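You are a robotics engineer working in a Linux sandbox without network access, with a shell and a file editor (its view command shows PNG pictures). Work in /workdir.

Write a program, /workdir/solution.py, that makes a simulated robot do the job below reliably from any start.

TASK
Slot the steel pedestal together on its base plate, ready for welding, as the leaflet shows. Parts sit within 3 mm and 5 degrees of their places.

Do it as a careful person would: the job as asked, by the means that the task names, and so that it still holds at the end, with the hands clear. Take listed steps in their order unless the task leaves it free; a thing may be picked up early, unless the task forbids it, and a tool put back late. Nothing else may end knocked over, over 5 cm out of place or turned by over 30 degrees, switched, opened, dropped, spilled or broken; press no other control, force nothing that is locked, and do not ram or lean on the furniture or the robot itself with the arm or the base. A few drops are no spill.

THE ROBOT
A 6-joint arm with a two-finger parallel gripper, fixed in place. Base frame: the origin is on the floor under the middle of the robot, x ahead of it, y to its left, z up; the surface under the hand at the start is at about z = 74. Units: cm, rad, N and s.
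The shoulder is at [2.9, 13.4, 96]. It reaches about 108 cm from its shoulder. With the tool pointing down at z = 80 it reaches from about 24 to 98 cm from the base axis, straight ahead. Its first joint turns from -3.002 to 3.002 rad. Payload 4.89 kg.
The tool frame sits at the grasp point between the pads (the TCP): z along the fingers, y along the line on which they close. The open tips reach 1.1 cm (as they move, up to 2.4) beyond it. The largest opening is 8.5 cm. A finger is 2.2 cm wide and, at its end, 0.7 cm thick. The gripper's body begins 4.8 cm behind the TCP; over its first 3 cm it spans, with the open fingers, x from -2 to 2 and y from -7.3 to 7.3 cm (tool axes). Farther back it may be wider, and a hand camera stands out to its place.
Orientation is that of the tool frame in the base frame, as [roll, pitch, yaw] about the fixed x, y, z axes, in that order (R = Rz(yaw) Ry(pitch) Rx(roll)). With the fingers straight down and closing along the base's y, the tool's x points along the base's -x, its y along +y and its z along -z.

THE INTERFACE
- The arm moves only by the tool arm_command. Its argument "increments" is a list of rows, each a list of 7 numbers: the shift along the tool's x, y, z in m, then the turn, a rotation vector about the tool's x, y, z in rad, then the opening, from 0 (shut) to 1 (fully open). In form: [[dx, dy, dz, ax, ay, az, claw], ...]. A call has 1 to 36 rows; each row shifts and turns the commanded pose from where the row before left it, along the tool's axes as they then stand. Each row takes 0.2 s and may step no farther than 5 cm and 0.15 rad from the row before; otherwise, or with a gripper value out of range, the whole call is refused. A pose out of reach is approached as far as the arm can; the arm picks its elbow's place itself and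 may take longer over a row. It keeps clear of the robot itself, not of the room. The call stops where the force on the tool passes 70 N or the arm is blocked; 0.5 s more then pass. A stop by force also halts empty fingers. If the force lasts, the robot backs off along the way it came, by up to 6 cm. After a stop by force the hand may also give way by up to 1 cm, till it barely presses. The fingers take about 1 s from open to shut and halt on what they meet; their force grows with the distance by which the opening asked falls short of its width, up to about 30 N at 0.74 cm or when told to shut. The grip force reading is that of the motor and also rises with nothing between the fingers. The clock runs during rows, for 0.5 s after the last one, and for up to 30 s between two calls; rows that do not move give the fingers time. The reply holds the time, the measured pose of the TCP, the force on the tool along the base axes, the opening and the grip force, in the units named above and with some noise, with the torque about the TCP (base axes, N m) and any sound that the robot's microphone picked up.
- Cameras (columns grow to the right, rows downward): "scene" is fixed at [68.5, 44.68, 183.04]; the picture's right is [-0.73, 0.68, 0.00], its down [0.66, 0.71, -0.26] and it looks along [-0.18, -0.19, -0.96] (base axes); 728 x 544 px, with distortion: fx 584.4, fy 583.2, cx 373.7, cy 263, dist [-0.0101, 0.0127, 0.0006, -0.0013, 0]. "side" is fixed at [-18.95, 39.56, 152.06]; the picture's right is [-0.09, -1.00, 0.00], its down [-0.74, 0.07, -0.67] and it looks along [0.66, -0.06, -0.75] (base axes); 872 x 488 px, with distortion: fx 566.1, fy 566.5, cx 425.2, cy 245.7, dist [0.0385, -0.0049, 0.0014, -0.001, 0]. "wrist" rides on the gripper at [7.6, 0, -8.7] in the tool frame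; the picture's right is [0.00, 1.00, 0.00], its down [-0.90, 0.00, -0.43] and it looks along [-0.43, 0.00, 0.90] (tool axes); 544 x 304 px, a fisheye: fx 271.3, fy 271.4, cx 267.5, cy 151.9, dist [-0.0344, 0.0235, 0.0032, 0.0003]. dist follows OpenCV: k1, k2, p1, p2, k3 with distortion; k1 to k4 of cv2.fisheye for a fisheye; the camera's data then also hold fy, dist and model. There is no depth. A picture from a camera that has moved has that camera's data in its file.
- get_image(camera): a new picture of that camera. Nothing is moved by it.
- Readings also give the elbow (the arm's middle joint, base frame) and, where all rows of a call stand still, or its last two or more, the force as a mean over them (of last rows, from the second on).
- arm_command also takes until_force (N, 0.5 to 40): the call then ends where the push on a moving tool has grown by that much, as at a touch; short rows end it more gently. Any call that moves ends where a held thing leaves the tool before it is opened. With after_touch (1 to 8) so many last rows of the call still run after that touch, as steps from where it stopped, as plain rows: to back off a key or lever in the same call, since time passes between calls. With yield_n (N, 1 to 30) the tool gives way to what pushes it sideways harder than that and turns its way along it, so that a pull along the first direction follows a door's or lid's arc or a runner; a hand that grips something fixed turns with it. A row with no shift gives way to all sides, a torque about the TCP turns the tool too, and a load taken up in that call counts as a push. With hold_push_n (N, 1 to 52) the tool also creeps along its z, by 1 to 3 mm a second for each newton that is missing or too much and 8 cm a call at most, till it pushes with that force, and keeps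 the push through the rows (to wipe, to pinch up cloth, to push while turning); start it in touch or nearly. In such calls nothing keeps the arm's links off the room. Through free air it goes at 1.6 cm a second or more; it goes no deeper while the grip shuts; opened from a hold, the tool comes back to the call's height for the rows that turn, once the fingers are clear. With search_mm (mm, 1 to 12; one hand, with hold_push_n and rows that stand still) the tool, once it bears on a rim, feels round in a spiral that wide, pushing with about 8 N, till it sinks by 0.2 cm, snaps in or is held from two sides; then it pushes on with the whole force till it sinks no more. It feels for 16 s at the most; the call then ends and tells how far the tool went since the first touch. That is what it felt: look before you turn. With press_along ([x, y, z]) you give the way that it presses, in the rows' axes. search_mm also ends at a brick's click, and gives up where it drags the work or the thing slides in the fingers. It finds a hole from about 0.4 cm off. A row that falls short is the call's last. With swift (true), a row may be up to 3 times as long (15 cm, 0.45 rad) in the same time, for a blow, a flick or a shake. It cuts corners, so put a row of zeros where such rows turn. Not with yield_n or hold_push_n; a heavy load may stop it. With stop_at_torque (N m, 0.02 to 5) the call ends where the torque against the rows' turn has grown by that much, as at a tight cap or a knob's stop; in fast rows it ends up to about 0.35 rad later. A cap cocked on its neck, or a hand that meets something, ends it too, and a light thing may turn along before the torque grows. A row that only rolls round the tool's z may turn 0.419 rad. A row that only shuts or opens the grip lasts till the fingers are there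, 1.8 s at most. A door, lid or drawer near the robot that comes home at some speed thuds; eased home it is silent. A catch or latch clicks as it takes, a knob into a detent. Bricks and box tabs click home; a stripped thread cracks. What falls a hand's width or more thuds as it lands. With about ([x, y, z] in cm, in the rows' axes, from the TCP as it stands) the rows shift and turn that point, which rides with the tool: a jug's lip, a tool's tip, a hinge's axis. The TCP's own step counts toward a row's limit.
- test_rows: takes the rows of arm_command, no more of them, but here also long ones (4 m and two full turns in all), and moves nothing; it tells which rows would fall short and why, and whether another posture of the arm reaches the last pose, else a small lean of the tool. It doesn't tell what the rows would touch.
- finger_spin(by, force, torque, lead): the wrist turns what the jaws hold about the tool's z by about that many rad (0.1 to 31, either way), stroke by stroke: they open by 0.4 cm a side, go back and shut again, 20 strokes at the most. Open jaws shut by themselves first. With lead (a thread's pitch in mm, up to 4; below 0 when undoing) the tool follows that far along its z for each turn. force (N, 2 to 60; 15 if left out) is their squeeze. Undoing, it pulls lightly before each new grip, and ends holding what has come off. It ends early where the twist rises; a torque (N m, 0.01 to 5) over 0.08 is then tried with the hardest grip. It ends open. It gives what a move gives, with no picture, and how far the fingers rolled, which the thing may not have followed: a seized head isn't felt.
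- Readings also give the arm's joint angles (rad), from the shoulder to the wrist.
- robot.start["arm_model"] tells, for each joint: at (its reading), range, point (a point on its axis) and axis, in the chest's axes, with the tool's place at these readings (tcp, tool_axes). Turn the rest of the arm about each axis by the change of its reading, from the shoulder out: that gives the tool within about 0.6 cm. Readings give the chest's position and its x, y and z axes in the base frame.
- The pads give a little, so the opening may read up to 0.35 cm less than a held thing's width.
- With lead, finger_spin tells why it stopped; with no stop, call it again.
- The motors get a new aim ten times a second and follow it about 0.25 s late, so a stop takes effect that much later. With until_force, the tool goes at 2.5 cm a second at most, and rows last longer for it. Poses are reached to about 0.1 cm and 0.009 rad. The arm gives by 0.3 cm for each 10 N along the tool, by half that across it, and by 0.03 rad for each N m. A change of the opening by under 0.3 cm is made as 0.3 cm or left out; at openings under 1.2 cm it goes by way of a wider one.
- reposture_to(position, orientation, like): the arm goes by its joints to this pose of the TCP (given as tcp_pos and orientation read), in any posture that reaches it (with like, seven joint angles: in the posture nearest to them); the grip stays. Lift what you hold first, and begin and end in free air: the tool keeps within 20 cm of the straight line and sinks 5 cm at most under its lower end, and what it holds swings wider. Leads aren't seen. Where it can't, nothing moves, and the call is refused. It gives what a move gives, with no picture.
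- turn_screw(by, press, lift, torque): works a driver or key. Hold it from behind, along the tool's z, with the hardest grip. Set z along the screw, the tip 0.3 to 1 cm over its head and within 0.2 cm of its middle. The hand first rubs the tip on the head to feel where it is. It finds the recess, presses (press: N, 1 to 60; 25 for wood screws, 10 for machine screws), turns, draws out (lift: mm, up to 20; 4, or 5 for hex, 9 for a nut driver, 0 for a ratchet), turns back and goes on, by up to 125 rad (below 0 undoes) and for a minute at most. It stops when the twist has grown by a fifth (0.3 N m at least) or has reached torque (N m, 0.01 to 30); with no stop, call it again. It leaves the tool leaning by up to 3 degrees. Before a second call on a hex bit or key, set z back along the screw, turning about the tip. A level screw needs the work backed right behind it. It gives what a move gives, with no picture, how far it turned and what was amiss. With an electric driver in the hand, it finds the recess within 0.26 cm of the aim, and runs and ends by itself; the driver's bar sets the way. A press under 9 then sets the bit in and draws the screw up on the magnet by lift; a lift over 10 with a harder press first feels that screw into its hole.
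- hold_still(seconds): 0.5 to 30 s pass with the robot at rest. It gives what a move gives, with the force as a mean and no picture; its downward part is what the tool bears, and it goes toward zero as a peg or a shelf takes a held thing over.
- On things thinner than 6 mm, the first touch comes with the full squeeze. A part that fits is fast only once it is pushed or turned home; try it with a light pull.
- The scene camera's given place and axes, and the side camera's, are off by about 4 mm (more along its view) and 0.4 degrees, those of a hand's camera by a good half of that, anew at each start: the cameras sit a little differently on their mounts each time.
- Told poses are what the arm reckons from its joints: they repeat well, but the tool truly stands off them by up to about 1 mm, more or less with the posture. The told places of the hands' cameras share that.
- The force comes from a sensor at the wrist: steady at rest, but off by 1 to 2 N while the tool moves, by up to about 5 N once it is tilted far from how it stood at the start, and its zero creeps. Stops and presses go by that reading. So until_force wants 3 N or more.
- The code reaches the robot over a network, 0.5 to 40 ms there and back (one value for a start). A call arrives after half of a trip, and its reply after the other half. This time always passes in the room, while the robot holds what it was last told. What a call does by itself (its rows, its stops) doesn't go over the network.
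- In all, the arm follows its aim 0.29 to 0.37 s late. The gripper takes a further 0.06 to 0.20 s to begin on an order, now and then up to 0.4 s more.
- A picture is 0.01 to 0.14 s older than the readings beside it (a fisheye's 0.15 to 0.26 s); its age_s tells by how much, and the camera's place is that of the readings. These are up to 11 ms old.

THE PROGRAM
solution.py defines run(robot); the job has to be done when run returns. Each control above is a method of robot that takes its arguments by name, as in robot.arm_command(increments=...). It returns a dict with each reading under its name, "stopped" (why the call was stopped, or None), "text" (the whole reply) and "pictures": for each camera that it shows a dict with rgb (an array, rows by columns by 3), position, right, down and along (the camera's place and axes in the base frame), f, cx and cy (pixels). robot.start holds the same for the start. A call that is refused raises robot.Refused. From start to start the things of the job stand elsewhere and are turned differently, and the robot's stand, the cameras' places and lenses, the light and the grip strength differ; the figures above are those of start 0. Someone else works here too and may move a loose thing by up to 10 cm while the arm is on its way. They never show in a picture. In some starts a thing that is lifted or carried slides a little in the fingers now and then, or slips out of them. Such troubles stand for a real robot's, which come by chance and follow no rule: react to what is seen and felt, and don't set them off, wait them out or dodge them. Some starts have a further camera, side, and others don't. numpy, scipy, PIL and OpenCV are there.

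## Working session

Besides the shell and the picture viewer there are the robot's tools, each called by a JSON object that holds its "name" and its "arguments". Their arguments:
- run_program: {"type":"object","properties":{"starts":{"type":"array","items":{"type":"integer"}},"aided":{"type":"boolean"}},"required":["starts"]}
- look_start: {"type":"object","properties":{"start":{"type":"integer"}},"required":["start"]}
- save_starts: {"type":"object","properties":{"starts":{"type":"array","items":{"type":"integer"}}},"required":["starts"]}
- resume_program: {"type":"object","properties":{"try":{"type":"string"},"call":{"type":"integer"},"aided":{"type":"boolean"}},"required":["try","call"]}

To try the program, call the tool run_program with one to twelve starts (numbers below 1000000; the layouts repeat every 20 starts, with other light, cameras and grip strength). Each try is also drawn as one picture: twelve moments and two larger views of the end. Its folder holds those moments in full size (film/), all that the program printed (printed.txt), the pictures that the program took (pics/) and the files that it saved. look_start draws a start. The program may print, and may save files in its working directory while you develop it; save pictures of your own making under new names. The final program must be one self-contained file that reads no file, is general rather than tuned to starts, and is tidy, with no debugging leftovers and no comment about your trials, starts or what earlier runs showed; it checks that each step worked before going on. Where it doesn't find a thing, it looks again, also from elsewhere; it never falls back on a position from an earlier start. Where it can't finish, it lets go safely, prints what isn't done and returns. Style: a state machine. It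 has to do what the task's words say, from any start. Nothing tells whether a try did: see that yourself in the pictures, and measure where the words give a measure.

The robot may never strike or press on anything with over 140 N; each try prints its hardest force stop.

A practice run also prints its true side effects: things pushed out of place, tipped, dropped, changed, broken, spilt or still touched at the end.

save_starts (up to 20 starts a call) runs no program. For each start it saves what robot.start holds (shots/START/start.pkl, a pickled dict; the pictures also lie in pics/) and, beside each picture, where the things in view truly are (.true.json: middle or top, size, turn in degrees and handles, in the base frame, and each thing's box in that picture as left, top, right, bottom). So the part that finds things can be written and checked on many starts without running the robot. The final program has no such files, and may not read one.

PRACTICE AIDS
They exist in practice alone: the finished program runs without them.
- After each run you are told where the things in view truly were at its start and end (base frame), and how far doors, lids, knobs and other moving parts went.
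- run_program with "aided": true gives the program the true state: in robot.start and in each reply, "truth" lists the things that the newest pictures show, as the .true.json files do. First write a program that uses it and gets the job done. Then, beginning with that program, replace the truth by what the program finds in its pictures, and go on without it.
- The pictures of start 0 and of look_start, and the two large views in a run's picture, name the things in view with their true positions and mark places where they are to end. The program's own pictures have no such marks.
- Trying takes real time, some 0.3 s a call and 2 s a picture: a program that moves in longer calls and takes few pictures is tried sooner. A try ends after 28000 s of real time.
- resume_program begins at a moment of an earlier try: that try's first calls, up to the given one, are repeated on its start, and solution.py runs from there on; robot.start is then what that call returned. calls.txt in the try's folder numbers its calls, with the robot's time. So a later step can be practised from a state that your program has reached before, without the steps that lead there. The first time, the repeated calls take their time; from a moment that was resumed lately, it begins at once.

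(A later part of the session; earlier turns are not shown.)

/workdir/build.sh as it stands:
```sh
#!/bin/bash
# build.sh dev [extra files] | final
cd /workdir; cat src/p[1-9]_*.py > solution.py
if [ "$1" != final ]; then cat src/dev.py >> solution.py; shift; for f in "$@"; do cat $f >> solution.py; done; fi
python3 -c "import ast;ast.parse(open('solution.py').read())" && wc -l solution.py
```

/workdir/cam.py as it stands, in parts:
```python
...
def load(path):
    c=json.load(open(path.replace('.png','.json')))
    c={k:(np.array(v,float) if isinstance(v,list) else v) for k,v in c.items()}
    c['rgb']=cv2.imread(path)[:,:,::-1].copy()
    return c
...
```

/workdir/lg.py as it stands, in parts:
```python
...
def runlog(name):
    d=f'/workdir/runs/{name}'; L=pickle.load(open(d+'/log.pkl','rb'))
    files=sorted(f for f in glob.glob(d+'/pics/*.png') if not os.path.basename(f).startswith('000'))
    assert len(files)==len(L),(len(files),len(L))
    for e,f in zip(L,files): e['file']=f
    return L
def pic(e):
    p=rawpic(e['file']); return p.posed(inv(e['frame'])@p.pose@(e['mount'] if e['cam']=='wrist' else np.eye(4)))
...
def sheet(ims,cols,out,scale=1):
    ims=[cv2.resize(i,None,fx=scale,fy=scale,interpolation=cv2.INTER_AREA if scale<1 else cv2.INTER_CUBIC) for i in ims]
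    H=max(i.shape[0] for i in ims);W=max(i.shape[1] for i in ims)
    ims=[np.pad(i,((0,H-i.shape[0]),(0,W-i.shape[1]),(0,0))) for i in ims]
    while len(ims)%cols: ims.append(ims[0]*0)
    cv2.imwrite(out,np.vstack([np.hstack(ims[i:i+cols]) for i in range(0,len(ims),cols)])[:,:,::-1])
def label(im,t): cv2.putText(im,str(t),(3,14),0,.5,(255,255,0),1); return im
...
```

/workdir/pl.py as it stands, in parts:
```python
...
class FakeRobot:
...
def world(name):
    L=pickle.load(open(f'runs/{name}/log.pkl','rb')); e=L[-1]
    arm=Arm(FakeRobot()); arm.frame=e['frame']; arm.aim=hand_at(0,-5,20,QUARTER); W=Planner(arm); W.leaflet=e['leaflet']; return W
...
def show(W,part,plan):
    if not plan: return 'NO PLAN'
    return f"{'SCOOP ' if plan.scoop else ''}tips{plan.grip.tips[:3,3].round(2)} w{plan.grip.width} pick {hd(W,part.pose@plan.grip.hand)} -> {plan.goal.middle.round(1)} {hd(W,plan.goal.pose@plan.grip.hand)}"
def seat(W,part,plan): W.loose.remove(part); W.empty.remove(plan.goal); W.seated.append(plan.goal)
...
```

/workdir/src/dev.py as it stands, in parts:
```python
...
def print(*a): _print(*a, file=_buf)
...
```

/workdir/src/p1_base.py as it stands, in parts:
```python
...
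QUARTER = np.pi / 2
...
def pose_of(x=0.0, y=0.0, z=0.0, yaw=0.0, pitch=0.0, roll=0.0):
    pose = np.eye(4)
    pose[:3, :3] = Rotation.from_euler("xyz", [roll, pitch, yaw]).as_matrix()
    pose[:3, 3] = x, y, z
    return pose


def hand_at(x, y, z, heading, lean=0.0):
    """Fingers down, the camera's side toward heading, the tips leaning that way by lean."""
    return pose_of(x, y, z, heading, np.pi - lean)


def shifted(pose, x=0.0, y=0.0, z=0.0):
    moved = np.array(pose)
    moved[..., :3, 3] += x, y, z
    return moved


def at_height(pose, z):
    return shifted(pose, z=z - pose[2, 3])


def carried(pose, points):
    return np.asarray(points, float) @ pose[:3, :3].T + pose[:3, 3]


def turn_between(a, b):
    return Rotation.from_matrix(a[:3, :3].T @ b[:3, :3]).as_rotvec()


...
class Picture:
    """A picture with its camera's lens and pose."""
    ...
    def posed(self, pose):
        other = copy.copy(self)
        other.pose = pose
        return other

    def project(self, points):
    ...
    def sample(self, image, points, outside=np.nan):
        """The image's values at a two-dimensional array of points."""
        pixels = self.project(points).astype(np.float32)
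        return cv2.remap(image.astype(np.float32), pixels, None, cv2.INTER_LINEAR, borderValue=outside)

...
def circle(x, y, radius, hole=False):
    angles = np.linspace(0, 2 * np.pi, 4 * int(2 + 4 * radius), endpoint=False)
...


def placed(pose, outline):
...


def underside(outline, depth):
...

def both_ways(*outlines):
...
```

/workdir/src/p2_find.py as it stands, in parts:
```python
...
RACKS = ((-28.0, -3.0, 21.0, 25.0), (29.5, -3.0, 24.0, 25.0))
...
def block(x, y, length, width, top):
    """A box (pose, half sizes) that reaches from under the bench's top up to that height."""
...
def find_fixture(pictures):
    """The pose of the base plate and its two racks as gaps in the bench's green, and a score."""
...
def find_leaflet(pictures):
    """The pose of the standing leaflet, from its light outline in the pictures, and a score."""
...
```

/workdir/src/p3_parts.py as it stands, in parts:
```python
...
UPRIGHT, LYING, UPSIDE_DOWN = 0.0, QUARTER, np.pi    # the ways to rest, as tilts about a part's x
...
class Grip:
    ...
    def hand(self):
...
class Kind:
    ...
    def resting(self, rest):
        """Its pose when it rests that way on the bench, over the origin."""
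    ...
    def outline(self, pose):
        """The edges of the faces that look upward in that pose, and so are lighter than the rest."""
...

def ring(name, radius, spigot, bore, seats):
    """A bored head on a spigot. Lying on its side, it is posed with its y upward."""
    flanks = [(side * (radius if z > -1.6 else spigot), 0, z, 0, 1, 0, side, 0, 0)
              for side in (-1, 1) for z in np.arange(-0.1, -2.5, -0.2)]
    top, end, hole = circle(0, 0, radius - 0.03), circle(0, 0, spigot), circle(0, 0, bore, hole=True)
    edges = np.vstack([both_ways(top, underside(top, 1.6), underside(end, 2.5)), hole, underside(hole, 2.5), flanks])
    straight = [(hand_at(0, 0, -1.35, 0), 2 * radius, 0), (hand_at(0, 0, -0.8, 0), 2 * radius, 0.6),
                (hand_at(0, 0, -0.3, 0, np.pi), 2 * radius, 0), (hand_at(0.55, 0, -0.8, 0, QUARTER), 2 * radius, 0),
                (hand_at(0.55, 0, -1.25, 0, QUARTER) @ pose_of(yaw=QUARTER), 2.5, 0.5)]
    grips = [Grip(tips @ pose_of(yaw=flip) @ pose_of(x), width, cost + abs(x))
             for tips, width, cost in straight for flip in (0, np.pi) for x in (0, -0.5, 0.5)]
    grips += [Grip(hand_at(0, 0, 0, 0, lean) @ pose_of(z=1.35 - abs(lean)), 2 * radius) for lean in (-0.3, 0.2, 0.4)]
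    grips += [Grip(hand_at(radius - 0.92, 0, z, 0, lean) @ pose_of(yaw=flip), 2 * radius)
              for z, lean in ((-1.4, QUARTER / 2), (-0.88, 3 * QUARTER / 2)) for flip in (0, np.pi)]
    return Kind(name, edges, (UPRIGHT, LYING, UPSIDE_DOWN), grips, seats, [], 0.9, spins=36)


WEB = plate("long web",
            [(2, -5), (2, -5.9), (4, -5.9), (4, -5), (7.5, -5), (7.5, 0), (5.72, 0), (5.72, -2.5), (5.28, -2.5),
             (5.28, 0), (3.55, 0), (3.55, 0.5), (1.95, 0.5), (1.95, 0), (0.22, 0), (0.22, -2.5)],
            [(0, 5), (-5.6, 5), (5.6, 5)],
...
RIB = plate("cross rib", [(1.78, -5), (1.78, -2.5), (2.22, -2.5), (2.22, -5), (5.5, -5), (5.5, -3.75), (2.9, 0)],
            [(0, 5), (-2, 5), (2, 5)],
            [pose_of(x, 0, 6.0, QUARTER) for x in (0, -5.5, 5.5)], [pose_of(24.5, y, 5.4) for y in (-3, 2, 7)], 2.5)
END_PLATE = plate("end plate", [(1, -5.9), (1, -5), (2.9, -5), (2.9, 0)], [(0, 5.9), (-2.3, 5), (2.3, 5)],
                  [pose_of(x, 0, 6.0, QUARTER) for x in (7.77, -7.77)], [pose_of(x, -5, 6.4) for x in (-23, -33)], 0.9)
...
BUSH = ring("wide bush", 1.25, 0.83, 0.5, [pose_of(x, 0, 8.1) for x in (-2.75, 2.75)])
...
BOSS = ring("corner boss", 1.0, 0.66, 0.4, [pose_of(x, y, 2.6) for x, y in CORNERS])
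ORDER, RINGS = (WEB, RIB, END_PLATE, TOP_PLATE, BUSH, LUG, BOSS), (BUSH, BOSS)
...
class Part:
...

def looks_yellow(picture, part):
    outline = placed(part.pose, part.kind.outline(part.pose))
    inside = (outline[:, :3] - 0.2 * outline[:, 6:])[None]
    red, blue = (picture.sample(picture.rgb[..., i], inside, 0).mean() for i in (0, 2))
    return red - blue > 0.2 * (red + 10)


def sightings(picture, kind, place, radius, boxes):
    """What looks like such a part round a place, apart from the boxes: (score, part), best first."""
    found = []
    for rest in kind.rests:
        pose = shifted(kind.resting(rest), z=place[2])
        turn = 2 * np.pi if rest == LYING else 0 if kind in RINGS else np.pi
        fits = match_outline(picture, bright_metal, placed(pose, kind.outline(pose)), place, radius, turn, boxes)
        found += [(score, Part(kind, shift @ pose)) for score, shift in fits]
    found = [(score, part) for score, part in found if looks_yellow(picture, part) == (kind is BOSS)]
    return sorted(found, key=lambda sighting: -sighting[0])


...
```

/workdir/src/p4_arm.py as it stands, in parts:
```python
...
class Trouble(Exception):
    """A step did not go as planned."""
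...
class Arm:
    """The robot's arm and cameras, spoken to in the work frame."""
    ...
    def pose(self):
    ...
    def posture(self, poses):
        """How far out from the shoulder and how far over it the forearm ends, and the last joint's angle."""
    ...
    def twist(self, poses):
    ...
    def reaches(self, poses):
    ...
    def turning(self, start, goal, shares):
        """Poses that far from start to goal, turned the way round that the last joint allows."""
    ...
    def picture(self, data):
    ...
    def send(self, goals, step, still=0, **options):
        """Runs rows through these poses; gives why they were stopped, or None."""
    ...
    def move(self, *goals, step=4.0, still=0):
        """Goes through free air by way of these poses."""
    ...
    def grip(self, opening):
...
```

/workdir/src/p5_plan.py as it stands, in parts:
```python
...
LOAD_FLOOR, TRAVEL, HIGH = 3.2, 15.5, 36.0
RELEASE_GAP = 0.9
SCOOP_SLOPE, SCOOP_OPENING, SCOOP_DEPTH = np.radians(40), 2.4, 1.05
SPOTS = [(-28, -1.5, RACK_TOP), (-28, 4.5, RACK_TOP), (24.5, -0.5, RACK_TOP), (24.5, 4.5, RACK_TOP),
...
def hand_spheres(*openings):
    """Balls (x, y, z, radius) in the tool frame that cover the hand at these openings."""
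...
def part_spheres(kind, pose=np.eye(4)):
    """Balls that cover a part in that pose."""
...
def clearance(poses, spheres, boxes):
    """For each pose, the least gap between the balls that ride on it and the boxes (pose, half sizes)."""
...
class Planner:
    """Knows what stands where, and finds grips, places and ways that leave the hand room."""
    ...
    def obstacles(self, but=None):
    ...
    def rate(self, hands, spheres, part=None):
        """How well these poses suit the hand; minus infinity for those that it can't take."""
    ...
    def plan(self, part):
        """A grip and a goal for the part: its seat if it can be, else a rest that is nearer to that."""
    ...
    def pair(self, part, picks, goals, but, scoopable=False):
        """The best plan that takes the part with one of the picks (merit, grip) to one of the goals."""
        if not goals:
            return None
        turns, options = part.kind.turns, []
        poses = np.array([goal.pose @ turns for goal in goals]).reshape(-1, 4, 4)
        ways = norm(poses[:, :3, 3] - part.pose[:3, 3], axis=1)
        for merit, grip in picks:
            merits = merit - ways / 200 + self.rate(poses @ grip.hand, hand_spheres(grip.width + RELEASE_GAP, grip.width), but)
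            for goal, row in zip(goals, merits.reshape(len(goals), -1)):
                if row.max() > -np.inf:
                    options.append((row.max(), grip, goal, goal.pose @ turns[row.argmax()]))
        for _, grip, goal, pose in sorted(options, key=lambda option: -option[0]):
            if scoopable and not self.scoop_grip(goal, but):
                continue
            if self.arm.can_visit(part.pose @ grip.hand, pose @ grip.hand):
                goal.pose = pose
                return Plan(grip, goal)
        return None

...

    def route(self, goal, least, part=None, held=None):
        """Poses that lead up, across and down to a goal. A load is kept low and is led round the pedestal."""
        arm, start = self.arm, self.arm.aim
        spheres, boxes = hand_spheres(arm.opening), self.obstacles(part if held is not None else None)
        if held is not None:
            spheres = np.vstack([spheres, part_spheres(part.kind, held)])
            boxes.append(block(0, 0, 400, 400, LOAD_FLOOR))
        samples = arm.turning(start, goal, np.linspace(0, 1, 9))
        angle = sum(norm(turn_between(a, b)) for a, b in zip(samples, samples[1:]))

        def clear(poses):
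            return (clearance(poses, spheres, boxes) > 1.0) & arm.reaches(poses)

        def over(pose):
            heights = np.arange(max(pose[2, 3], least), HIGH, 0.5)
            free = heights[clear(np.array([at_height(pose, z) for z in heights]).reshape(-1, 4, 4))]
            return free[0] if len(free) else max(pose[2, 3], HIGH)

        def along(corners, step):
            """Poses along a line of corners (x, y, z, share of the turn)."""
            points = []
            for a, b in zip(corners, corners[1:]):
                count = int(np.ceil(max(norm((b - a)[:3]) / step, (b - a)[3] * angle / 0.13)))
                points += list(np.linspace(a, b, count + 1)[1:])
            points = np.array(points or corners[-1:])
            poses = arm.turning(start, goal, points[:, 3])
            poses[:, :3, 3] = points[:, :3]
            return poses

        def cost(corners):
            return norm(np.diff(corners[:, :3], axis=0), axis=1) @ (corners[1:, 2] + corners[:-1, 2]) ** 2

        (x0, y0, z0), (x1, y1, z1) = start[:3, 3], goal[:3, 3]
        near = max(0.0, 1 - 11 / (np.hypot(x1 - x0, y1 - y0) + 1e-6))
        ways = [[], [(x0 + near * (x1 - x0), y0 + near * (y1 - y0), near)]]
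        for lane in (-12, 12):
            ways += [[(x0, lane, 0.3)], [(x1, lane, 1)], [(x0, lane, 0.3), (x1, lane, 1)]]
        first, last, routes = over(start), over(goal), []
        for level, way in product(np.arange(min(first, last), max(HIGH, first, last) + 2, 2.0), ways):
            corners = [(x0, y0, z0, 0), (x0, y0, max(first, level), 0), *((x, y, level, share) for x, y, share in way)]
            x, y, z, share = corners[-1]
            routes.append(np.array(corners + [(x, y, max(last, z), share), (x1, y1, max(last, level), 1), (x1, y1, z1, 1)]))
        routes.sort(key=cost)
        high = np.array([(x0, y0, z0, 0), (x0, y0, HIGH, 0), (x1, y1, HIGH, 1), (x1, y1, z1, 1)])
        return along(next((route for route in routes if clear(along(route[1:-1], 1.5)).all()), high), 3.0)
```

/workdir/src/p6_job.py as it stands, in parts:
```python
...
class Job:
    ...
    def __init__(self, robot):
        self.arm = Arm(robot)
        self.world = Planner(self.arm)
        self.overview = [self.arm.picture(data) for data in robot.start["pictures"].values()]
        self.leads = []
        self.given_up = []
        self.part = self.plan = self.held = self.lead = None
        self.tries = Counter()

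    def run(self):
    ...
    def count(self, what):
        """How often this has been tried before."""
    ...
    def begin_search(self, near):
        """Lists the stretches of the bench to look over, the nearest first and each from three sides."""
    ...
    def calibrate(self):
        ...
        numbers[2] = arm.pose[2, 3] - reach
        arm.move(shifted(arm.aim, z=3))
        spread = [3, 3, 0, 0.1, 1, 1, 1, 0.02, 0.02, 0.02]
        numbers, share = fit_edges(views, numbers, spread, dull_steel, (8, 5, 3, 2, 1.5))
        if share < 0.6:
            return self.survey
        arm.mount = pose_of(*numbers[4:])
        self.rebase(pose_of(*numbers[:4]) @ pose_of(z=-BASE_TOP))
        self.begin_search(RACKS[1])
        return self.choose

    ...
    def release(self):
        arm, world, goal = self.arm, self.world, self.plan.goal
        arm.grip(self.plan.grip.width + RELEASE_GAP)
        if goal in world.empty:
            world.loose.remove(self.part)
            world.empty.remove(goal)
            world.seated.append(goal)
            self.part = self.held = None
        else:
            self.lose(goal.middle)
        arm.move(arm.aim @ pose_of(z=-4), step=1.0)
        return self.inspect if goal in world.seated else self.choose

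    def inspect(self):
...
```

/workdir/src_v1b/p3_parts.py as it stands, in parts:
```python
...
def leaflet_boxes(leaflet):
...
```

```bash
cd /workdir && cat > t3.py <<'E'
exec(open('pl.py').read().split("if __name__")[0])
W=world('012_start14')
W.loose=[Part(BOSS,pose_of(33.88,20.27,0)@BOSS.resting(0))]; W.seated=[s for s in W.empty if s.kind is not BOSS]; W.empty=[s for s in W.empty if s.kind is BOSS][1:]
p=W.loose[0]; plan=W.plan(p); print(show(W,p,plan))
h=p.pose@plan.grip.hand@pose_of(z=-4.5)
for z in (8,12,15.5,18,22,30): print(z, np.round(W.arm.posture(at_height(h,z)),2), np.hypot(*W.arm.posture(at_height(h,z))[:2]).round(1))
for lean in (0,.2,.4):
  for hd_ in range(0,360,45):
    h=hand_at(33.88,20.27,3.5,np.radians(hd_),lean); print(lean,hd_,np.hypot(*W.arm.posture(h)[:2]).round(1),np.hypot(*W.arm.posture(shifted(h,z=8))[:2]).round(1),end=' | ')
  print()
E
python3 t3.py; grep -n "scan  call 67" -A12 runs/012_start14/full.txt | cut -c1-150
```

```text
tips[-0.2   0.11 -1.13] w2.0 pick [34.1 20.1  3.7] h150 lean11 tw-90 -> [10.3 -5.2  1.4] [10.4 -5.4  3.8] h110 lean11 tw-39
8 [75.95  9.76 -1.58] 76.6
12 [75.95 13.76 -1.58] 77.2
15.5 [75.95 17.26 -1.58] 77.9
18 [75.95 19.76 -1.58] 78.5
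22 [75.95 23.76 -1.58] 79.6
30 [75.95 31.76 -1.58] 82.3
0 0 77.3 78.3 | 0 45 77.3 78.3 | 0 90 77.3 78.3 | 0 135 77.3 78.3 | 0 180 77.3 78.3 | 0 225 77.3 78.3 | 0 270 77.3 78.3 | 0 315 77.3 78.3 | 
0.2 0 75.9 76.7 | 0.2 45 73.0 73.8 | 0.2 90 72.7 73.5 | 0.2 135 75.1 76.0 | 0.2 180 78.9 80.0 | 0.2 225 81.9 83.0 | 0.2 270 82.2 83.2 | 0.2 315 79.6 80.6 | 
0.4 0 74.8 75.5 | 0.4 45 69.4 69.9 | 0.4 90 68.6 69.1 | 0.4 135 73.2 73.9 | 0.4 180 80.8 81.8 | 0.4 225 86.7 87.7 | 0.4 270 87.2 88.2 | 0.4 315 82.1 83.1 | 
68:== scan  call 67 t=113.4 w=8.51 lead 0.62 [46.0, 21.0, 0.7]
69-   [69] pic wrist tcp [46.03, 11.99, 16.39] 
70-     sightings ('corner boss', [(0.84, [34.0, 20.0], 0.0), (0.54, [34.0, 21.0], 1.6), (0.34, [34.0, 20.0], 3.1), (0.25, [50.0, 10.0], 3.1), (0.22, 
71-== examine  call 69 t=117.9 w=8.51 lead 0.84 [34.4, 19.6, 0.7]
72-   [71] pic wrist tcp [31.29, 17.16, 17.22] 
73-   [73] pic wrist tcp [34.45, 17.41, 13.53] 
74-   [75] pic wrist tcp [38.52, 16.46, 12.59] 
75-     find ('corner boss', [34.4, 19.6, 0.7], 'corner boss [33.88, 20.27, 1.25] ypr [-1.8, 0.0, -0.0]', 'TRUE-exp [0.06, 0.16, -0.08] at [33.94, 20.
76-== scan  call 75 t=126.5 w=8.51 lead 0.62 [2.0, -13.0, 0.7]
77-   [77] pic wrist tcp [2.0, -17.84, 18.07] 
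78-     sightings ('corner boss', [])
79-== scan  call 77 t=132.6 w=8.51 lead 0.62 [0.0, 0.0, 6.2]
80-   [79] pic wrist tcp [-0.01, -4.8, 23.59] 
```

```bash
cd /workdir && cat > t4.py <<'E'
exec(open('lg.py').read())
ims=[]
for run,n,xy in (('012_start7',27,(32.3,17.5)),('012_start7',43,(50.8,4.7)),('012_start7',59,(32.3,17.5)),('012_start7',69,(32.3,17.5)),('012_start7',31,(32.3,17.5)),('012_start7',53,(50.8,4.7)),('012_start14',37,(49.7,10.7)),('012_start14',69,(49.7,10.7)),('012_start7',43,(44.1,5.5)),('012_start7',35,(12.5,-16.9))):
    e=next(e for e in runlog(run) if e['n']==n); p=pic(e); part=Part(BOSS,pose_of(*xy,0)@BOSS.resting(0))
    u,v=p.project(part.middle).round().astype(int); im=p.rgb[max(v-25,0):v+25,max(u-25,0):u+25].astype('u1')
    o=placed(part.pose,BOSS.outline(part.pose)); ins=(o[:,:3]-.2*o[:,6:])[None]
    c=[p.sample(p.rgb[...,i],ins,0).mean().round() for i in range(3)]; print(run,n,c)
    ims.append(label(cv2.resize(im,(200,200),interpolation=cv2.INTER_CUBIC),n))
sheet(ims,5,'v/y.png')
E
python3 t4.py
```

```text
012_start7 27 [np.float32(223.0), np.float32(224.0), np.float32(193.0)]
012_start7 43 [np.float32(210.0), np.float32(208.0), np.float32(183.0)]
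012_start7 59 [np.float32(251.0), np.float32(249.0), np.float32(225.0)]
012_start7 69 [np.float32(183.0), np.float32(166.0), np.float32(79.0)]
012_start7 31 [np.float32(253.0), np.float32(242.0), np.float32(129.0)]
012_start7 53 [np.float32(229.0), np.float32(223.0), np.float32(140.0)]
012_start14 37 [np.float32(235.0), np.float32(235.0), np.float32(205.0)]
012_start14 69 [np.float32(238.0), np.float32(236.0), np.float32(211.0)]
012_start7 43 [np.float32(189.0), np.float32(188.0), np.float32(185.0)]
012_start7 35 [np.float32(185.0), np.float32(164.0), np.float32(75.0)]
```

View /workdir/v/y.png

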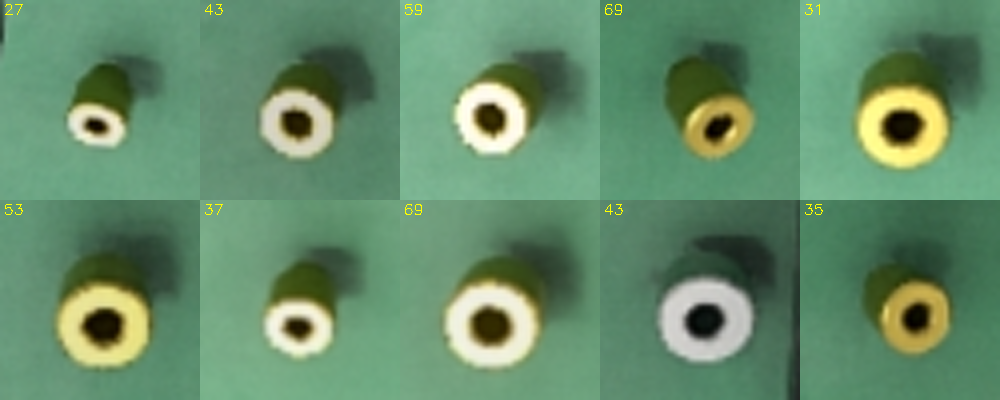

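```bash
cd /workdir && python3 - <<'E'
import re
def sub(f,a,b):
    s=open(f).read(); assert s.count(a)==1,(f,a,s.count(a)); open(f,'w').write(s.replace(a,b))
s=open('src/p3_parts.py').read()
a=s[s.index("def looks_yellow"):s.index("def sightings")]
sub('src/p3_parts.py',a,'''def colour_fits(picture, part):
    """Only the bosses are yellow, and glare may whiten much of one."""
    kind = part.kind
    inside = carried(part.pose, 0.2 * kind.centre + 0.8 * kind.edges[None, :, :3])
    red, blue = (picture.sample(picture.rgb[..., i], inside, 0) for i in (0, 2))
    yellow = (red - blue > 0.25 * (red + 20)).mean()
    return yellow > 0.08 if kind is BOSS else yellow < 0.35


''')
sub('src/p3_parts.py',"if looks_yellow(picture, part) == (kind is BOSS)]","if colour_fits(picture, part)]")
E
cat > t5.py <<'E'
exec(open('lg.py').read())
def yel(picture,part):
    kind=part.kind
    inside = carried(part.pose, 0.2 * kind.centre + 0.8 * kind.edges[None, :, :3])
    red, blue = (picture.sample(picture.rgb[..., i], inside, 0) for i in (0, 2))
    return (red - blue > 0.25 * (red + 20)).mean()
R={'boss':[],'bush':[]}
for run in sorted(os.listdir('runs')):
    if run[:3] not in('010','011','012'): continue
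    try: L=runlog(run)
    except Exception as x: continue
    for e in L:
        if e['cam']!='wrist' or not e.get('truth') or e['state'] not in('scan','examine','locate','find_rings','choose'): continue
        p=None
        for t in e['truth']:
            k=BOSS if 'boss' in t['name'] else BUSH if 'bush' in t['name'] else None
            if not k or t['tilt']>5: continue
            p=p or pic(e); c=carried(inv(e['frame']),t['centre'])-(0,.15,0); part=Part(k,pose_of(*c)@pose_of(*-k.centre))
            u,v=p.project(c)
            if 15<u<529 and 15<v<190 and norm(c-p.eye)<36: R[k.name[-4:]].append((yel(p,part),run,e['n']))
for k in R:
    a=sorted(R[k]); print(k,len(a),np.percentile([x[0] for x in a],[0,1,5,25,50,75,95,99,100]),a[:4],a[-4:])
E
python3 t5.py; python3 - <<'E'
import json,glob
for s in range(20):
    T=json.load(open(glob.glob(f'/workdir/shots/{s}/pics/*scene.true.json')[0]))
    T=T if isinstance(T,list) else T.get('things') or T
    print(s,[ (t['name'][-4:],t.get('centre',t.get('middle'))[2]) for t in T if 'bos' in t['name'] or 'bush' in t['name']])
E
```

```text
boss 83 [0.45  0.455 0.506 0.606 0.975 1.    1.    1.    1.   ] [(np.float64(0.45), '012_start7', 107), (np.float64(0.45625), '012_start14', 39), (np.float64(0.46875), '012_start14', 71), (np.float64(0.46875), '012_start14', 81)] [(np.float64(1.0), '012_start7', 91), (np.float64(1.0), '012_start7', 91), (np.float64(1.0), '012_start7', 113), (np.float64(1.0), '012_start7', 115)]
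bush 55 [0. 0. 0. 0. 0. 0. 0. 0. 0.] [(np.float64(0.0), '010_start2', 306), (np.float64(0.0), '010_start2', 376), (np.float64(0.0), '010_start2', 384), (np.float64(0.0), '010_start2', 392)] [(np.float64(0.0), '012_start7', 107), (np.float64(0.0), '012_start7', 109), (np.float64(0.0), '012_start7', 113), (np.float64(0.0), '012_start7', 115)]
0 [('bush', 75.2), ('bush', 75.2), ('boss', 75.7), ('boss', 75.2), ('boss', 75.2), ('boss', 75.2)]
1 [('bush', 75.2), ('bush', 75.2), ('boss', 75.2), ('boss', 75.2), ('boss', 75.2), ('boss', 75.2)]
2 [('bush', 75.2), ('bush', 75.2), ('boss', 75.2), ('boss', 75.2), ('boss', 75.2), ('boss', 75.2)]
3 [('bush', 75.2), ('bush', 75.2), ('boss', 75.2), ('boss', 75.2), ('boss', 75.2), ('boss', 75.2)]
4 [('bush', 75.2), ('bush', 75.2), ('boss', 75.2), ('boss', 75.2), ('boss', 75.2), ('boss', 75.2)]
5 [('bush', 75.2), ('bush', 75.2), ('boss', 75.2), ('boss', 75.2), ('boss', 75.2), ('boss', 75.2)]
6 [('bush', 75.2), ('bush', 75.2), ('boss', 75.2), ('boss', 75.2), ('boss', 75.2), ('boss', 75.2)]
7 [('bush', 75.2), ('bush', 75.2), ('boss', 75.2), ('boss', 75.2), ('boss', 75.2), ('boss', 75.2)]
8 [('bush', 75.2), ('bush', 75.2), ('boss', 75.2), ('boss', 75.2), ('boss', 75.2), ('boss', 75.2)]
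9 [('bush', 75.2), ('bush', 75.2), ('boss', 75.2), ('boss', 75.2), ('boss', 75.2), ('boss', 75.2)]
10 [('bush', 75.2), ('bush', 75.2), ('boss', 75.2), ('boss', 75.2), ('boss', 75.2), ('boss', 75.2)]
11 [('bush', 75.2), ('bush', 75.2), ('boss', 75.2), ('boss', 75.2), ('boss', 75.2), ('boss', 75.2)]
12 [('bush', 75.2), ('bush', 75.2), ('boss', 75.2), ('boss', 75.2), ('boss', 75.2), ('boss', 75.2)]
13 [('bush', 75.2), ('bush', 75.2), ('boss', 75.2), ('boss', 75.2), ('boss', 75.2), ('boss', 75.2)]
14 [('bush', 75.2), ('bush', 75.2), ('boss', 75.2), ('boss', 75.2), ('boss', 75.2), ('boss', 75.2)]
15 [('bush', 75.2), ('bush', 75.2), ('boss', 75.2), ('boss', 75.2), ('boss', 75.2), ('boss', 75.2)]
16 [('bush', 75.2), ('bush', 75.2), ('boss', 75.2), ('boss', 75.2), ('boss', 75.2), ('boss', 75.2)]
17 [('bush', 75.2), ('bush', 75.2), ('boss', 75.2), ('boss', 75.2), ('boss', 75.2), ('boss', 75.2)]
18 [('bush', 75.2), ('bush', 75.2), ('boss', 75.2), ('boss', 75.2), ('boss', 75.2), ('boss', 75.2)]
19 [('bush', 75.2), ('bush', 75.2), ('boss', 75.2), ('boss', 75.2), ('boss', 75.2), ('boss', 75.2)]
```

```bash
cd /workdir && cat > ed.py <<'E'
def sub(f,a,b):
    f='/workdir/src/'+f; s=open(f).read(); assert s.count(a)==1,(f,a,s.count(a)); open(f,'w').write(s.replace(a,b))
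def between(f,a,b,new):
    g='/workdir/src/'+f; s=open(g).read(); i=s.index(a); j=s.index(b,i) if b else len(s); open(g,'w').write(s[:i]+new+s[j:])
E
python3 - <<'E'
from ed import *
between('p3_parts.py',"def colour_fits","def sightings",'''def looks_yellow(picture, part):
    """Glare may whiten a boss's top, so its flank counts too."""
    inside = carried(part.pose, 0.2 * part.kind.centre + 0.8 * part.kind.edges[None, :, :3])
    red, blue = (picture.sample(picture.rgb[..., i], inside, 0) for i in (0, 2))
    return (red - blue > 0.25 * (red + 20)).mean() > 0.22


''')
sub('p3_parts.py',"if colour_fits(picture, part)]","if looks_yellow(picture, part) == (kind is BOSS)]")
between('p5_plan.py',"    def route(self",None,'''    def route(self, goal, least, part=None, held=None):
        """Poses that lead up, across and down to a goal. A load is kept low and is led round the pedestal."""
        arm, start = self.arm, self.arm.aim
        spheres, boxes = hand_spheres(arm.opening), self.obstacles(part if held is not None else None)
        if held is not None:
            spheres = np.vstack([spheres, part_spheres(part.kind, held)])
            boxes.append(block(0, 0, 400, 400, LOAD_FLOOR))
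        samples = arm.turning(start, goal, np.linspace(0, 1, 9))
        angle = sum(norm(turn_between(a, b)) for a, b in zip(samples, samples[1:]))

        def lack(poses):
            return np.maximum(ROOM - clearance(poses, spheres, boxes), 0.6 * ROOM * ~arm.reaches(poses))

        def over(pose):
            heights = pose[2, 3] + np.arange(0, 20, 0.5)
            costs = 50 * lack(np.array([at_height(pose, z) for z in heights])) + abs(heights - least)
            return heights[costs.argmin()]

        def along(corners, step):
            """Poses along a line of corners (x, y, z, share of the turn)."""
            points = []
            for a, b in zip(corners, corners[1:]):
                count = int(np.ceil(max(norm((b - a)[:3]) / step, (b - a)[3] * angle / 0.13)))
                points += list(np.linspace(a, b, count + 1)[1:])
            points = np.array(points or corners[-1:])
            poses = arm.turning(start, goal, points[:, 3])
            poses[:, :3, 3] = points[:, :3]
            return poses

        def length(corners):
            return norm(np.diff(corners[:, :3], axis=0), axis=1) @ (corners[1:, 2] + corners[:-1, 2]) ** 2

        (x0, y0, z0), (x1, y1, z1) = start[:3, 3], goal[:3, 3]
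        near = max(0.0, 1 - 11 / (np.hypot(x1 - x0, y1 - y0) + 1e-6))
        ways = [[], [(x0 + near * (x1 - x0), y0 + near * (y1 - y0), near)]]
        for lane in (-12, 2, 12):
            ways += [[(x0, lane, 0)], [(x1, lane, 1)], [(x0, lane, 0), (x1, lane, 1)]]
        first, last, routes = over(start), over(goal), []
        for level, way in product(min(first, last) + np.arange(0, 20, 2.0), ways):
            corners = [(x0, y0, z, 0) for z in (z0, first, max(first, level))] + [(x, y, level, s) for x, y, s in way]
            x, y, z, share = corners[-1]
            corners += [(x, y, max(last, z), share)] + [(x1, y1, z, 1) for z in (max(last, level), last, z1)]
            routes.append(np.array(corners))
        best = (ROOM, None)
        for route in sorted(routes, key=length):
            best = min(best, (lack(along(route[1:-1], 1.5)).max(), route), key=lambda option: option[0])
            if best[0] == 0:
                break
        if best[1] is None:
            raise Trouble("there is no free way")
        return along(best[1], 3.0)
''')
sub('p5_plan.py',"RELEASE_GAP = 0.9\n","ROOM, RELEASE_GAP, APPROACH = 1.0, 0.9, 4.5\n")
sub('p5_plan.py',"""            merits = merit - ways / 200 + self.rate(poses @ grip.hand, hand_spheres(grip.width + RELEASE_GAP, grip.width), but)
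""","""            hands = poses @ grip.hand
            roll = abs(self.arm.twist(hands) - self.arm.twist(part.pose @ grip.hand))
            merits = self.rate(hands, hand_spheres(grip.width + RELEASE_GAP, grip.width), but)
            merits += merit - ways / 200 - 0.15 * roll
""")
E
cat > t6.py <<'E'
exec(open('pl.py').read().split("if __name__")[0])
from multiprocessing import Pool
def layout(s):
    st=pickle.load(open(f'shots/{s}/start.pkl','rb'))
    T=json.load(open(glob.glob(f'shots/{s}/pics/*scene.true.json')[0])); T=T if isinstance(T,list) else T['things']
    cache=f'v/lay{s}.pkl'
    if not os.path.exists(cache):
        P=[Picture(d) for d in st['pictures'].values()]; P=[p.posed(pose_of(z=-74)@p.pose) for p in P]
        F,_=find_fixture(P); P=[p.posed(inv(F)@p.pose) for p in P]; Lf,sc=find_leaflet(P); pickle.dump((pose_of(z=74)@F,Lf,sc),open(cache,'wb'))
    F,Lf,sc=pickle.load(open(cache,'rb'))
    arm=Arm(FakeRobot()); arm.frame=F; arm.aim=hand_at(0,-5,20,QUARTER); W=Planner(arm); W.leaflet=Lf
    for t in T:
        k=BOSS if 'boss' in t['name'] else BUSH if 'bush' in t['name'] else None
        if k: c=carried(inv(F),t['centre']); W.loose.append(Part(k,pose_of(*c[:2],0 if c[2]<1.5 else .5)@k.resting(0)))
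    return W
def margin(W,R,part=None,held=None):
    sp=hand_spheres(W.arm.opening)
    return f"n{len(R)} z{R[:,2,3].max():.0f} leaf{clearance(R,sp,leaflet_boxes(W.leaflet)).min():.1f} ext{np.hypot(*W.arm.posture(R)[:2]).max():.1f}"
def one(s):
    W=layout(s); out=[]
    while W.empty:
        part=next(p for p in W.loose if p.kind is W.empty[0].kind); plan=W.plan(part); t=time.time()
        line=f"{s} {part.kind.name} "+show(W,part,plan)
        if not plan or plan.goal not in W.empty: out.append(line+' !!!'); break
        try:
            W.arm.opening=plan.grip.opening; R=W.route(part.pose@plan.grip.hand@pose_of(z=-4.5),TRAVEL); line+=' | '+margin(W,R)
            W.arm.aim=shifted(part.pose@plan.grip.hand,z=2); W.arm.opening=0
            R=W.route(shifted(plan.goal.pose@plan.grip.hand,z=(5.1 if part.kind in(RIB,END_PLATE) else part.kind.depth)+3.2),0,part,inv(plan.grip.hand)); line+=' | '+margin(W,R)+f' {time.time()-t:.1f}s'
        except Trouble as x: line+=' TROUBLE'
        W.arm.aim=shifted(plan.goal.pose@plan.grip.hand,z=8)
        if s==0 or 'TROUBLE' in line or part.kind in RINGS and (' lean0 ' not in line or 'z2' in line or 'z3' in line or 'leaf0' in line or 'leaf-' in line or 'ext79' in line or 'ext8' in line or '-1.35' not in line): out.append(line)
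        seat(W,part,plan)
    return '\n'.join(out)
if __name__=='__main__':
    for o in Pool(2).imap(one,range(20)):
        if o: print(o)
E
OMP_NUM_THREADS=1 timeout 570 python3 t6.py
```

```text
0 long web tips[ 0.   0.  -3.2] w0.4 pick [-28.    2.    5.6] h180 lean0 tw-78 -> [0.  2.  3.3] [0.  2.  5.2] h180 lean0 tw-106 | n15 z19 leaf17.8 ext53.0 | n12 z10 leaf12.5 ext51.3 0.3s
0 long web tips[ 0.   0.  -3.2] w0.4 pick [-28.    7.    5.6] h180 lean0 tw-79 -> [ 0.  -2.   3.3] [ 0.  -2.   5.2] h180 lean0 tw-107 | n14 z16 leaf12.9 ext57.5 | n13 z10 leaf14.3 ext55.9 0.1s
0 cross rib tips[ 0.   0.  -3.2] w0.4 pick [24.5 -3.   4.6] h-0 lean0 tw49 -> [ 5.5 -0.   3.5] [ 5.5 -0.   5.2] h90 lean0 tw-22 | n29 z16 leaf21.5 ext49.0 | n16 z13 leaf20.6 ext47.5 0.2s
0 cross rib tips[ 0.   0.  -3.2] w0.4 pick [24.5  2.   4.6] h-0 lean0 tw52 -> [ 0.  -0.   3.5] [-0.  -0.   5.2] h90 lean0 tw-17 | n17 z16 leaf20.9 ext53.4 | n17 z13 leaf19.3 ext52.4 0.3s
0 cross rib tips[ 0.   0.  -3.2] w0.4 pick [24.5  7.   4.6] h-0 lean0 tw55 -> [-5.5 -0.   3.5] [-5.5 -0.   5.2] h90 lean0 tw-11 | n17 z16 leaf16.7 ext57.8 | n22 z13 leaf5.6 ext60.6 0.2s
0 end plate tips[ 0.   0.  -3.2] w0.4 pick [-23.   -5.    5.6] h180 lean0 tw-81 -> [-7.8  0.   3. ] [-7.8 -0.   5.2] h90 lean0 tw-8 | n16 z16 leaf18.9 ext45.8 | n16 z13 leaf17.5 ext45.2 0.1s
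0 end plate tips[ 0.   0.  -3.2] w0.4 pick [-33.   -5.    5.6] h180 lean0 tw-71 -> [7.8 0.  3. ] [ 7.8 -0.   5.2] h90 lean0 tw-25 | n16 z16 leaf18.3 ext49.4 | n21 z13 leaf21.2 ext47.6 0.2s
0 top plate tips[ 1.7   0.   -1.05] w5.6 pick [ 31.2 -11.    3.8] h-0 lean0 tw38 -> [0.  0.  6.2] [1.7 0.  7.4] h-0 lean0 tw72 | n17 z16 leaf21.8 ext46.5 | n17 z11 leaf18.4 ext44.2 0.3s
0 wide bush tips[ 0.    0.   -1.35] w2.5 pick [  2.8 -10.4   3.5] h70 lean0 tw-4 -> [2.8 0.  6.8] [2.8 0.  9.1] h70 lean0 tw0 | n14 z16 leaf19.4 ext45.8 | n7 z13 leaf19.9 ext45.0 0.1s
0 wide bush tips[ 0.    0.   -1.35] w2.5 pick [49.7  8.1  3.5] h40 lean0 tw0 -> [-2.8  0.   6.8] [-2.8 -0.   9.1] h80 lean0 tw-4 | n20 z16 leaf18.4 ext71.8 | n25 z13 leaf5.9 ext70.3 0.1s
0 lifting lug tips[ 0.    0.   -2.99] w0.4 pick [-24.  -11.5   4.1] h180 lean0 tw-79 -> [-7.   0.   7.9] [-7.  -0.   9.2] h90 lean0 tw-9 | n18 z17 leaf20.4 ext45.5 | n16 z13 leaf17.4 ext44.9 0.1s
0 lifting lug tips[ 0.    0.   -2.99] w0.4 pick [-32.  -11.5   4.1] h180 lean0 tw-70 -> [7.  0.  7.9] [ 7.  -0.   9.2] h90 lean0 tw-24 | n16 z17 leaf19.7 ext45.8 | n21 z13 leaf20.7 ext45.4 0.1s
0 corner boss tips[ 0.   0.  -0.8] w2.0 pick [39.7 -3.5  4.6] h40 lean0 tw-2 -> [10.3  5.2  1.4] [10.3  5.2  4.2] h60 lean0 tw5 | n15 z17 leaf23.2 ext56.8 | n12 z9 leaf15.0 ext55.0 0.1s
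0 corner boss tips[ 0.    0.   -1.35] w2.0 pick [46.5  3.5  3.5] h40 lean0 tw-1 -> [-10.3  -5.2   1.4] [-10.3  -5.2   3.6] h60 lean0 tw24 | n18 z16 leaf16.7 ext66.3 | n24 z8 leaf19.1 ext64.7 2.1s
0 corner boss tips[ 0.    0.   -1.35] w2.0 pick [32.8 23.9  3.5] h60 lean0 tw-3 -> [-10.3   5.2   1.4] [-10.3   5.2   3.6] h120 lean0 tw-35 | n23 z16 leaf4.5 ext76.2 | n19 z8 leaf4.0 ext74.8 0.1s
0 corner boss tips[ 0.    0.   -1.35] w2.0 pick [ 25.8 -18.7   3.5] h40 lean0 tw-6 -> [10.3 -5.2  1.4] [10.3 -5.2  3.6] h120 lean0 tw-60 | n20 z16 leaf12.3 ext51.2 | n13 z8 leaf24.0 ext39.5 0.1s
1 corner boss tips[ 0.   0.  -0.8] w2.0 pick [16.1  8.4  4.1] h-0 lean0 tw67 -> [10.3  5.2  1.4] [10.3  5.2  4.2] h20 lean0 tw50 | n16 z16 leaf8.8 ext59.2 | n4 z9 leaf7.5 ext57.5 0.1s
1 corner boss tips[-0.08  0.21 -1.13] w2.0 pick [14.6 20.1  3.7] h110 lean11 tw-41 -> [-10.3  -5.2   1.4] [-10.4  -5.4   3.8] h70 lean11 tw21 | n14 z16 leaf2.7 ext65.0 | n26 z10 leaf2.3 ext64.6 0.3s
4 corner boss tips[ 0.11  0.2  -1.13] w2.0 pick [36.5 22.   3.7] h60 lean11 tw2 -> [10.3 -5.2  1.4] [10.4 -5.4  3.8] h110 lean11 tw-40 | n16 z16 leaf7.9 ext75.9 | n14 z8 leaf11.7 ext75.6 0.1s
5 corner boss tips[ 0.   0.  -0.8] w2.0 pick [ 30.7 -16.8   4.1] h90 lean0 tw-57 -> [10.3 -5.2  1.4] [10.3 -5.2  4.2] h120 lean0 tw-63 | n16 z16 leaf15.8 ext57.6 | n10 z9 leaf23.0 ext46.5 0.1s
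8 corner boss tips[ 0.   0.  -0.8] w2.0 pick [ 18.2 -16.6   4.1] h80 lean0 tw-22 -> [10.3 -5.2  1.4] [10.3 -5.2  4.2] h120 lean0 tw-47 | n14 z16 leaf11.9 ext54.8 | n8 z9 leaf19.8 ext42.4 0.1s
9 wide bush tips[ 0.18  0.32 -0.88] w2.5 pick [26.2 22.3  3.8] h60 lean23 tw4 -> [-2.8  0.   6.8] [-2.8 -0.5  9.4] h80 lean23 tw-1 | n14 z15 leaf1.5 ext75.2 | n29 z14 leaf3.7 ext76.1 0.2s
14 wide bush tips[ 0.   0.  -0.8] w2.5 pick [16.1  1.1  4.1] h-0 lean0 tw71 -> [-2.8  0.   6.8] [-2.8 -0.   9.7] h20 lean0 tw67 | n14 z16 leaf15.5 ext57.1 | n11 z14 leaf16.4 ext56.2 0.2s
18 corner boss tips[ 0.06  0.36 -0.88] w2.0 pick [37.7 17.3  3.8] h80 lean23 tw-24 -> [10.3 -5.2  1.4] [10.4 -5.8  3.9] h100 lean23 tw-37 | n16 z15 leaf4.2 ext74.9 | n13 z8 leaf4.3 ext75.7 1.3s
19 wide bush tips[-0.27 -0.16 -1.  ] w2.5 pick [27.6 21.3  3.8] h30 lean17 tw28 -> [2.8 0.  6.8] [3.  0.3 9.4] h50 lean17 tw21 | n17 z16 leaf2.3 ext78.0 | n20 z13 leaf2.9 ext75.4 0.1s
```

```bash
cd /workdir && python3 - <<'E'
from ed import *
between('p3_parts.py',"def ring(","WEB = plate",'''def ring(name, radius, spigot, bore, seats):
    """A bored head on a spigot. Lying on its side, it is posed with its y upward."""
    flanks = [(side * (radius if z > -1.6 else spigot), 0, z, 0, 1, 0, side, 0, 0)
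              for side in (-1, 1) for z in np.arange(-0.1, -2.5, -0.2)]
    top, end, hole = circle(0, 0, radius - 0.03), circle(0, 0, spigot), circle(0, 0, bore, hole=True)
    edges = np.vstack([both_ways(top, underside(top, 1.6), underside(end, 2.5)), hole, underside(hole, 2.5), flanks])
    width = 2 * radius
    from_above = [Grip(hand_at(0, 0, -reach, 0), width, 2.4 * (1.35 - reach)) for reach in (1.35, 1.05, 0.8)]
    from_below = [Grip(hand_at(0, 0, -0.3, 0, np.pi), width)]
    from_the_side = [Grip(hand_at(0.55, 0, -0.8, 0, QUARTER), width),
                     Grip(hand_at(0.55, 0, -1.25, 0, QUARTER) @ pose_of(yaw=QUARTER), 2.5, 0.5)]
    grips = [replace(grip, tips=grip.tips @ pose_of(yaw=flip) @ pose_of(x), cost=grip.cost + abs(x))
             for grip in from_above + from_below + from_the_side for flip in (0, np.pi) for x in (0, -0.5, 0.5)]
    grips += [Grip(hand_at(0, 0, 0, 0, lean) @ pose_of(z=1.35 - abs(lean)), width, abs(lean)) for lean in (-0.3, 0.2, 0.4)]
    grips += [Grip(hand_at(radius - 0.92, 0, z, 0, lean) @ pose_of(yaw=flip), width)
              for z, lean in ((-1.4, QUARTER / 2), (-0.88, 3 * QUARTER / 2)) for flip in (0, np.pi)]
    return Kind(name, edges, (UPRIGHT, LYING, UPSIDE_DOWN), grips, seats, [], 0.9, spins=36)


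''')
sub('p6_job.py',"""        self.part = self.plan = self.held = self.lead = None
""","""        self.part = self.plan = self.held = self.lead = None
        self.calibrated = False
""")
sub('p6_job.py',"""        self.begin_search(RACKS[1])
""","""        self.calibrated = True
        self.begin_search(RACKS[1])
""")
sub('p6_job.py',"""        arm.move(arm.aim @ pose_of(z=-4), step=1.0)
        return self.choose if self.leads or self.tries["survey"] == 0 or self.world.leaflet is not None else self.survey
""","""        arm.send([arm.aim @ pose_of(z=-4)], 1.0)
        arm.aim = arm.pose
        return self.choose if self.calibrated else self.survey
""")
s=open('src/p6_job.py').read().replace("z=-4.5","z=-APPROACH"); open('src/p6_job.py','w').write(s)
E
OMP_NUM_THREADS=1 timeout 570 python3 t6.py | grep -v "^0 \(long\|cross\|end\|lift\|top\)" | cut -c1-200; ./build.sh dev
```

```text
0 wide bush tips[ 0.    0.   -1.35] w2.5 pick [  2.8 -10.4   3.5] h70 lean0 tw-4 -> [2.8 0.  6.8] [2.8 0.  9.1] h70 lean0 tw0 | n14 z16 leaf19.4 ext45.8 | n7 z13 leaf19.9 ext45.0 0.1s
0 wide bush tips[ 0.    0.   -1.35] w2.5 pick [49.7  8.1  3.5] h40 lean0 tw0 -> [-2.8  0.   6.8] [-2.8 -0.   9.1] h80 lean0 tw-4 | n20 z16 leaf18.4 ext71.8 | n25 z13 leaf5.9 ext70.3 0.1s
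0 corner boss tips[ 0.    0.   -1.35] w2.0 pick [39.7 -3.5  4. ] h40 lean0 tw-2 -> [10.3  5.2  1.4] [10.3  5.2  3.6] h60 lean0 tw5 | n15 z17 leaf23.2 ext56.8 | n12 z8 leaf14.8 ext54.9 2.6s
0 corner boss tips[ 0.    0.   -1.35] w2.0 pick [46.5  3.5  3.5] h40 lean0 tw-1 -> [-10.3  -5.2   1.4] [-10.3  -5.2   3.6] h60 lean0 tw24 | n18 z16 leaf16.5 ext66.3 | n24 z8 leaf19.1 ext64.7 2.8s
0 corner boss tips[ 0.    0.   -1.35] w2.0 pick [32.8 23.9  3.5] h60 lean0 tw-3 -> [-10.3   5.2   1.4] [-10.3   5.2   3.6] h120 lean0 tw-35 | n23 z16 leaf4.5 ext76.2 | n19 z8 leaf4.0 ext74.8 0.1s
0 corner boss tips[ 0.    0.   -1.35] w2.0 pick [ 25.8 -18.7   3.5] h40 lean0 tw-6 -> [10.3 -5.2  1.4] [10.3 -5.2  3.6] h120 lean0 tw-60 | n20 z16 leaf12.3 ext51.2 | n13 z8 leaf24.0 ext39.5 0.1s
1 corner boss tips[-0.08  0.21 -1.13] w2.0 pick [14.6 20.1  3.7] h110 lean11 tw-41 -> [-10.3  -5.2   1.4] [-10.4  -5.4   3.8] h70 lean11 tw21 | n14 z16 leaf2.7 ext65.0 | n26 z10 leaf2.3 ext64.6 0.3s
4 corner boss tips[ 0.11  0.2  -1.13] w2.0 pick [36.5 22.   3.7] h60 lean11 tw2 -> [10.3 -5.2  1.4] [10.4 -5.4  3.8] h110 lean11 tw-40 | n16 z16 leaf7.9 ext75.9 | n14 z8 leaf11.7 ext75.6 0.1s
9 wide bush tips[ 0.18  0.32 -0.88] w2.5 pick [26.2 22.3  3.8] h60 lean23 tw4 -> [-2.8  0.   6.8] [-2.8 -0.5  9.4] h80 lean23 tw-1 | n14 z15 leaf1.5 ext75.2 | n29 z14 leaf3.7 ext76.1 0.5s
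18 corner boss tips[ 0.06  0.36 -0.88] w2.0 pick [37.7 17.3  3.8] h80 lean23 tw-24 -> [10.3 -5.2  1.4] [10.4 -5.8  3.9] h100 lean23 tw-37 | n16 z15 leaf4.2 ext74.9 | n13 z8 leaf4.3 ext75.7 3.4s
1468 solution.py
```

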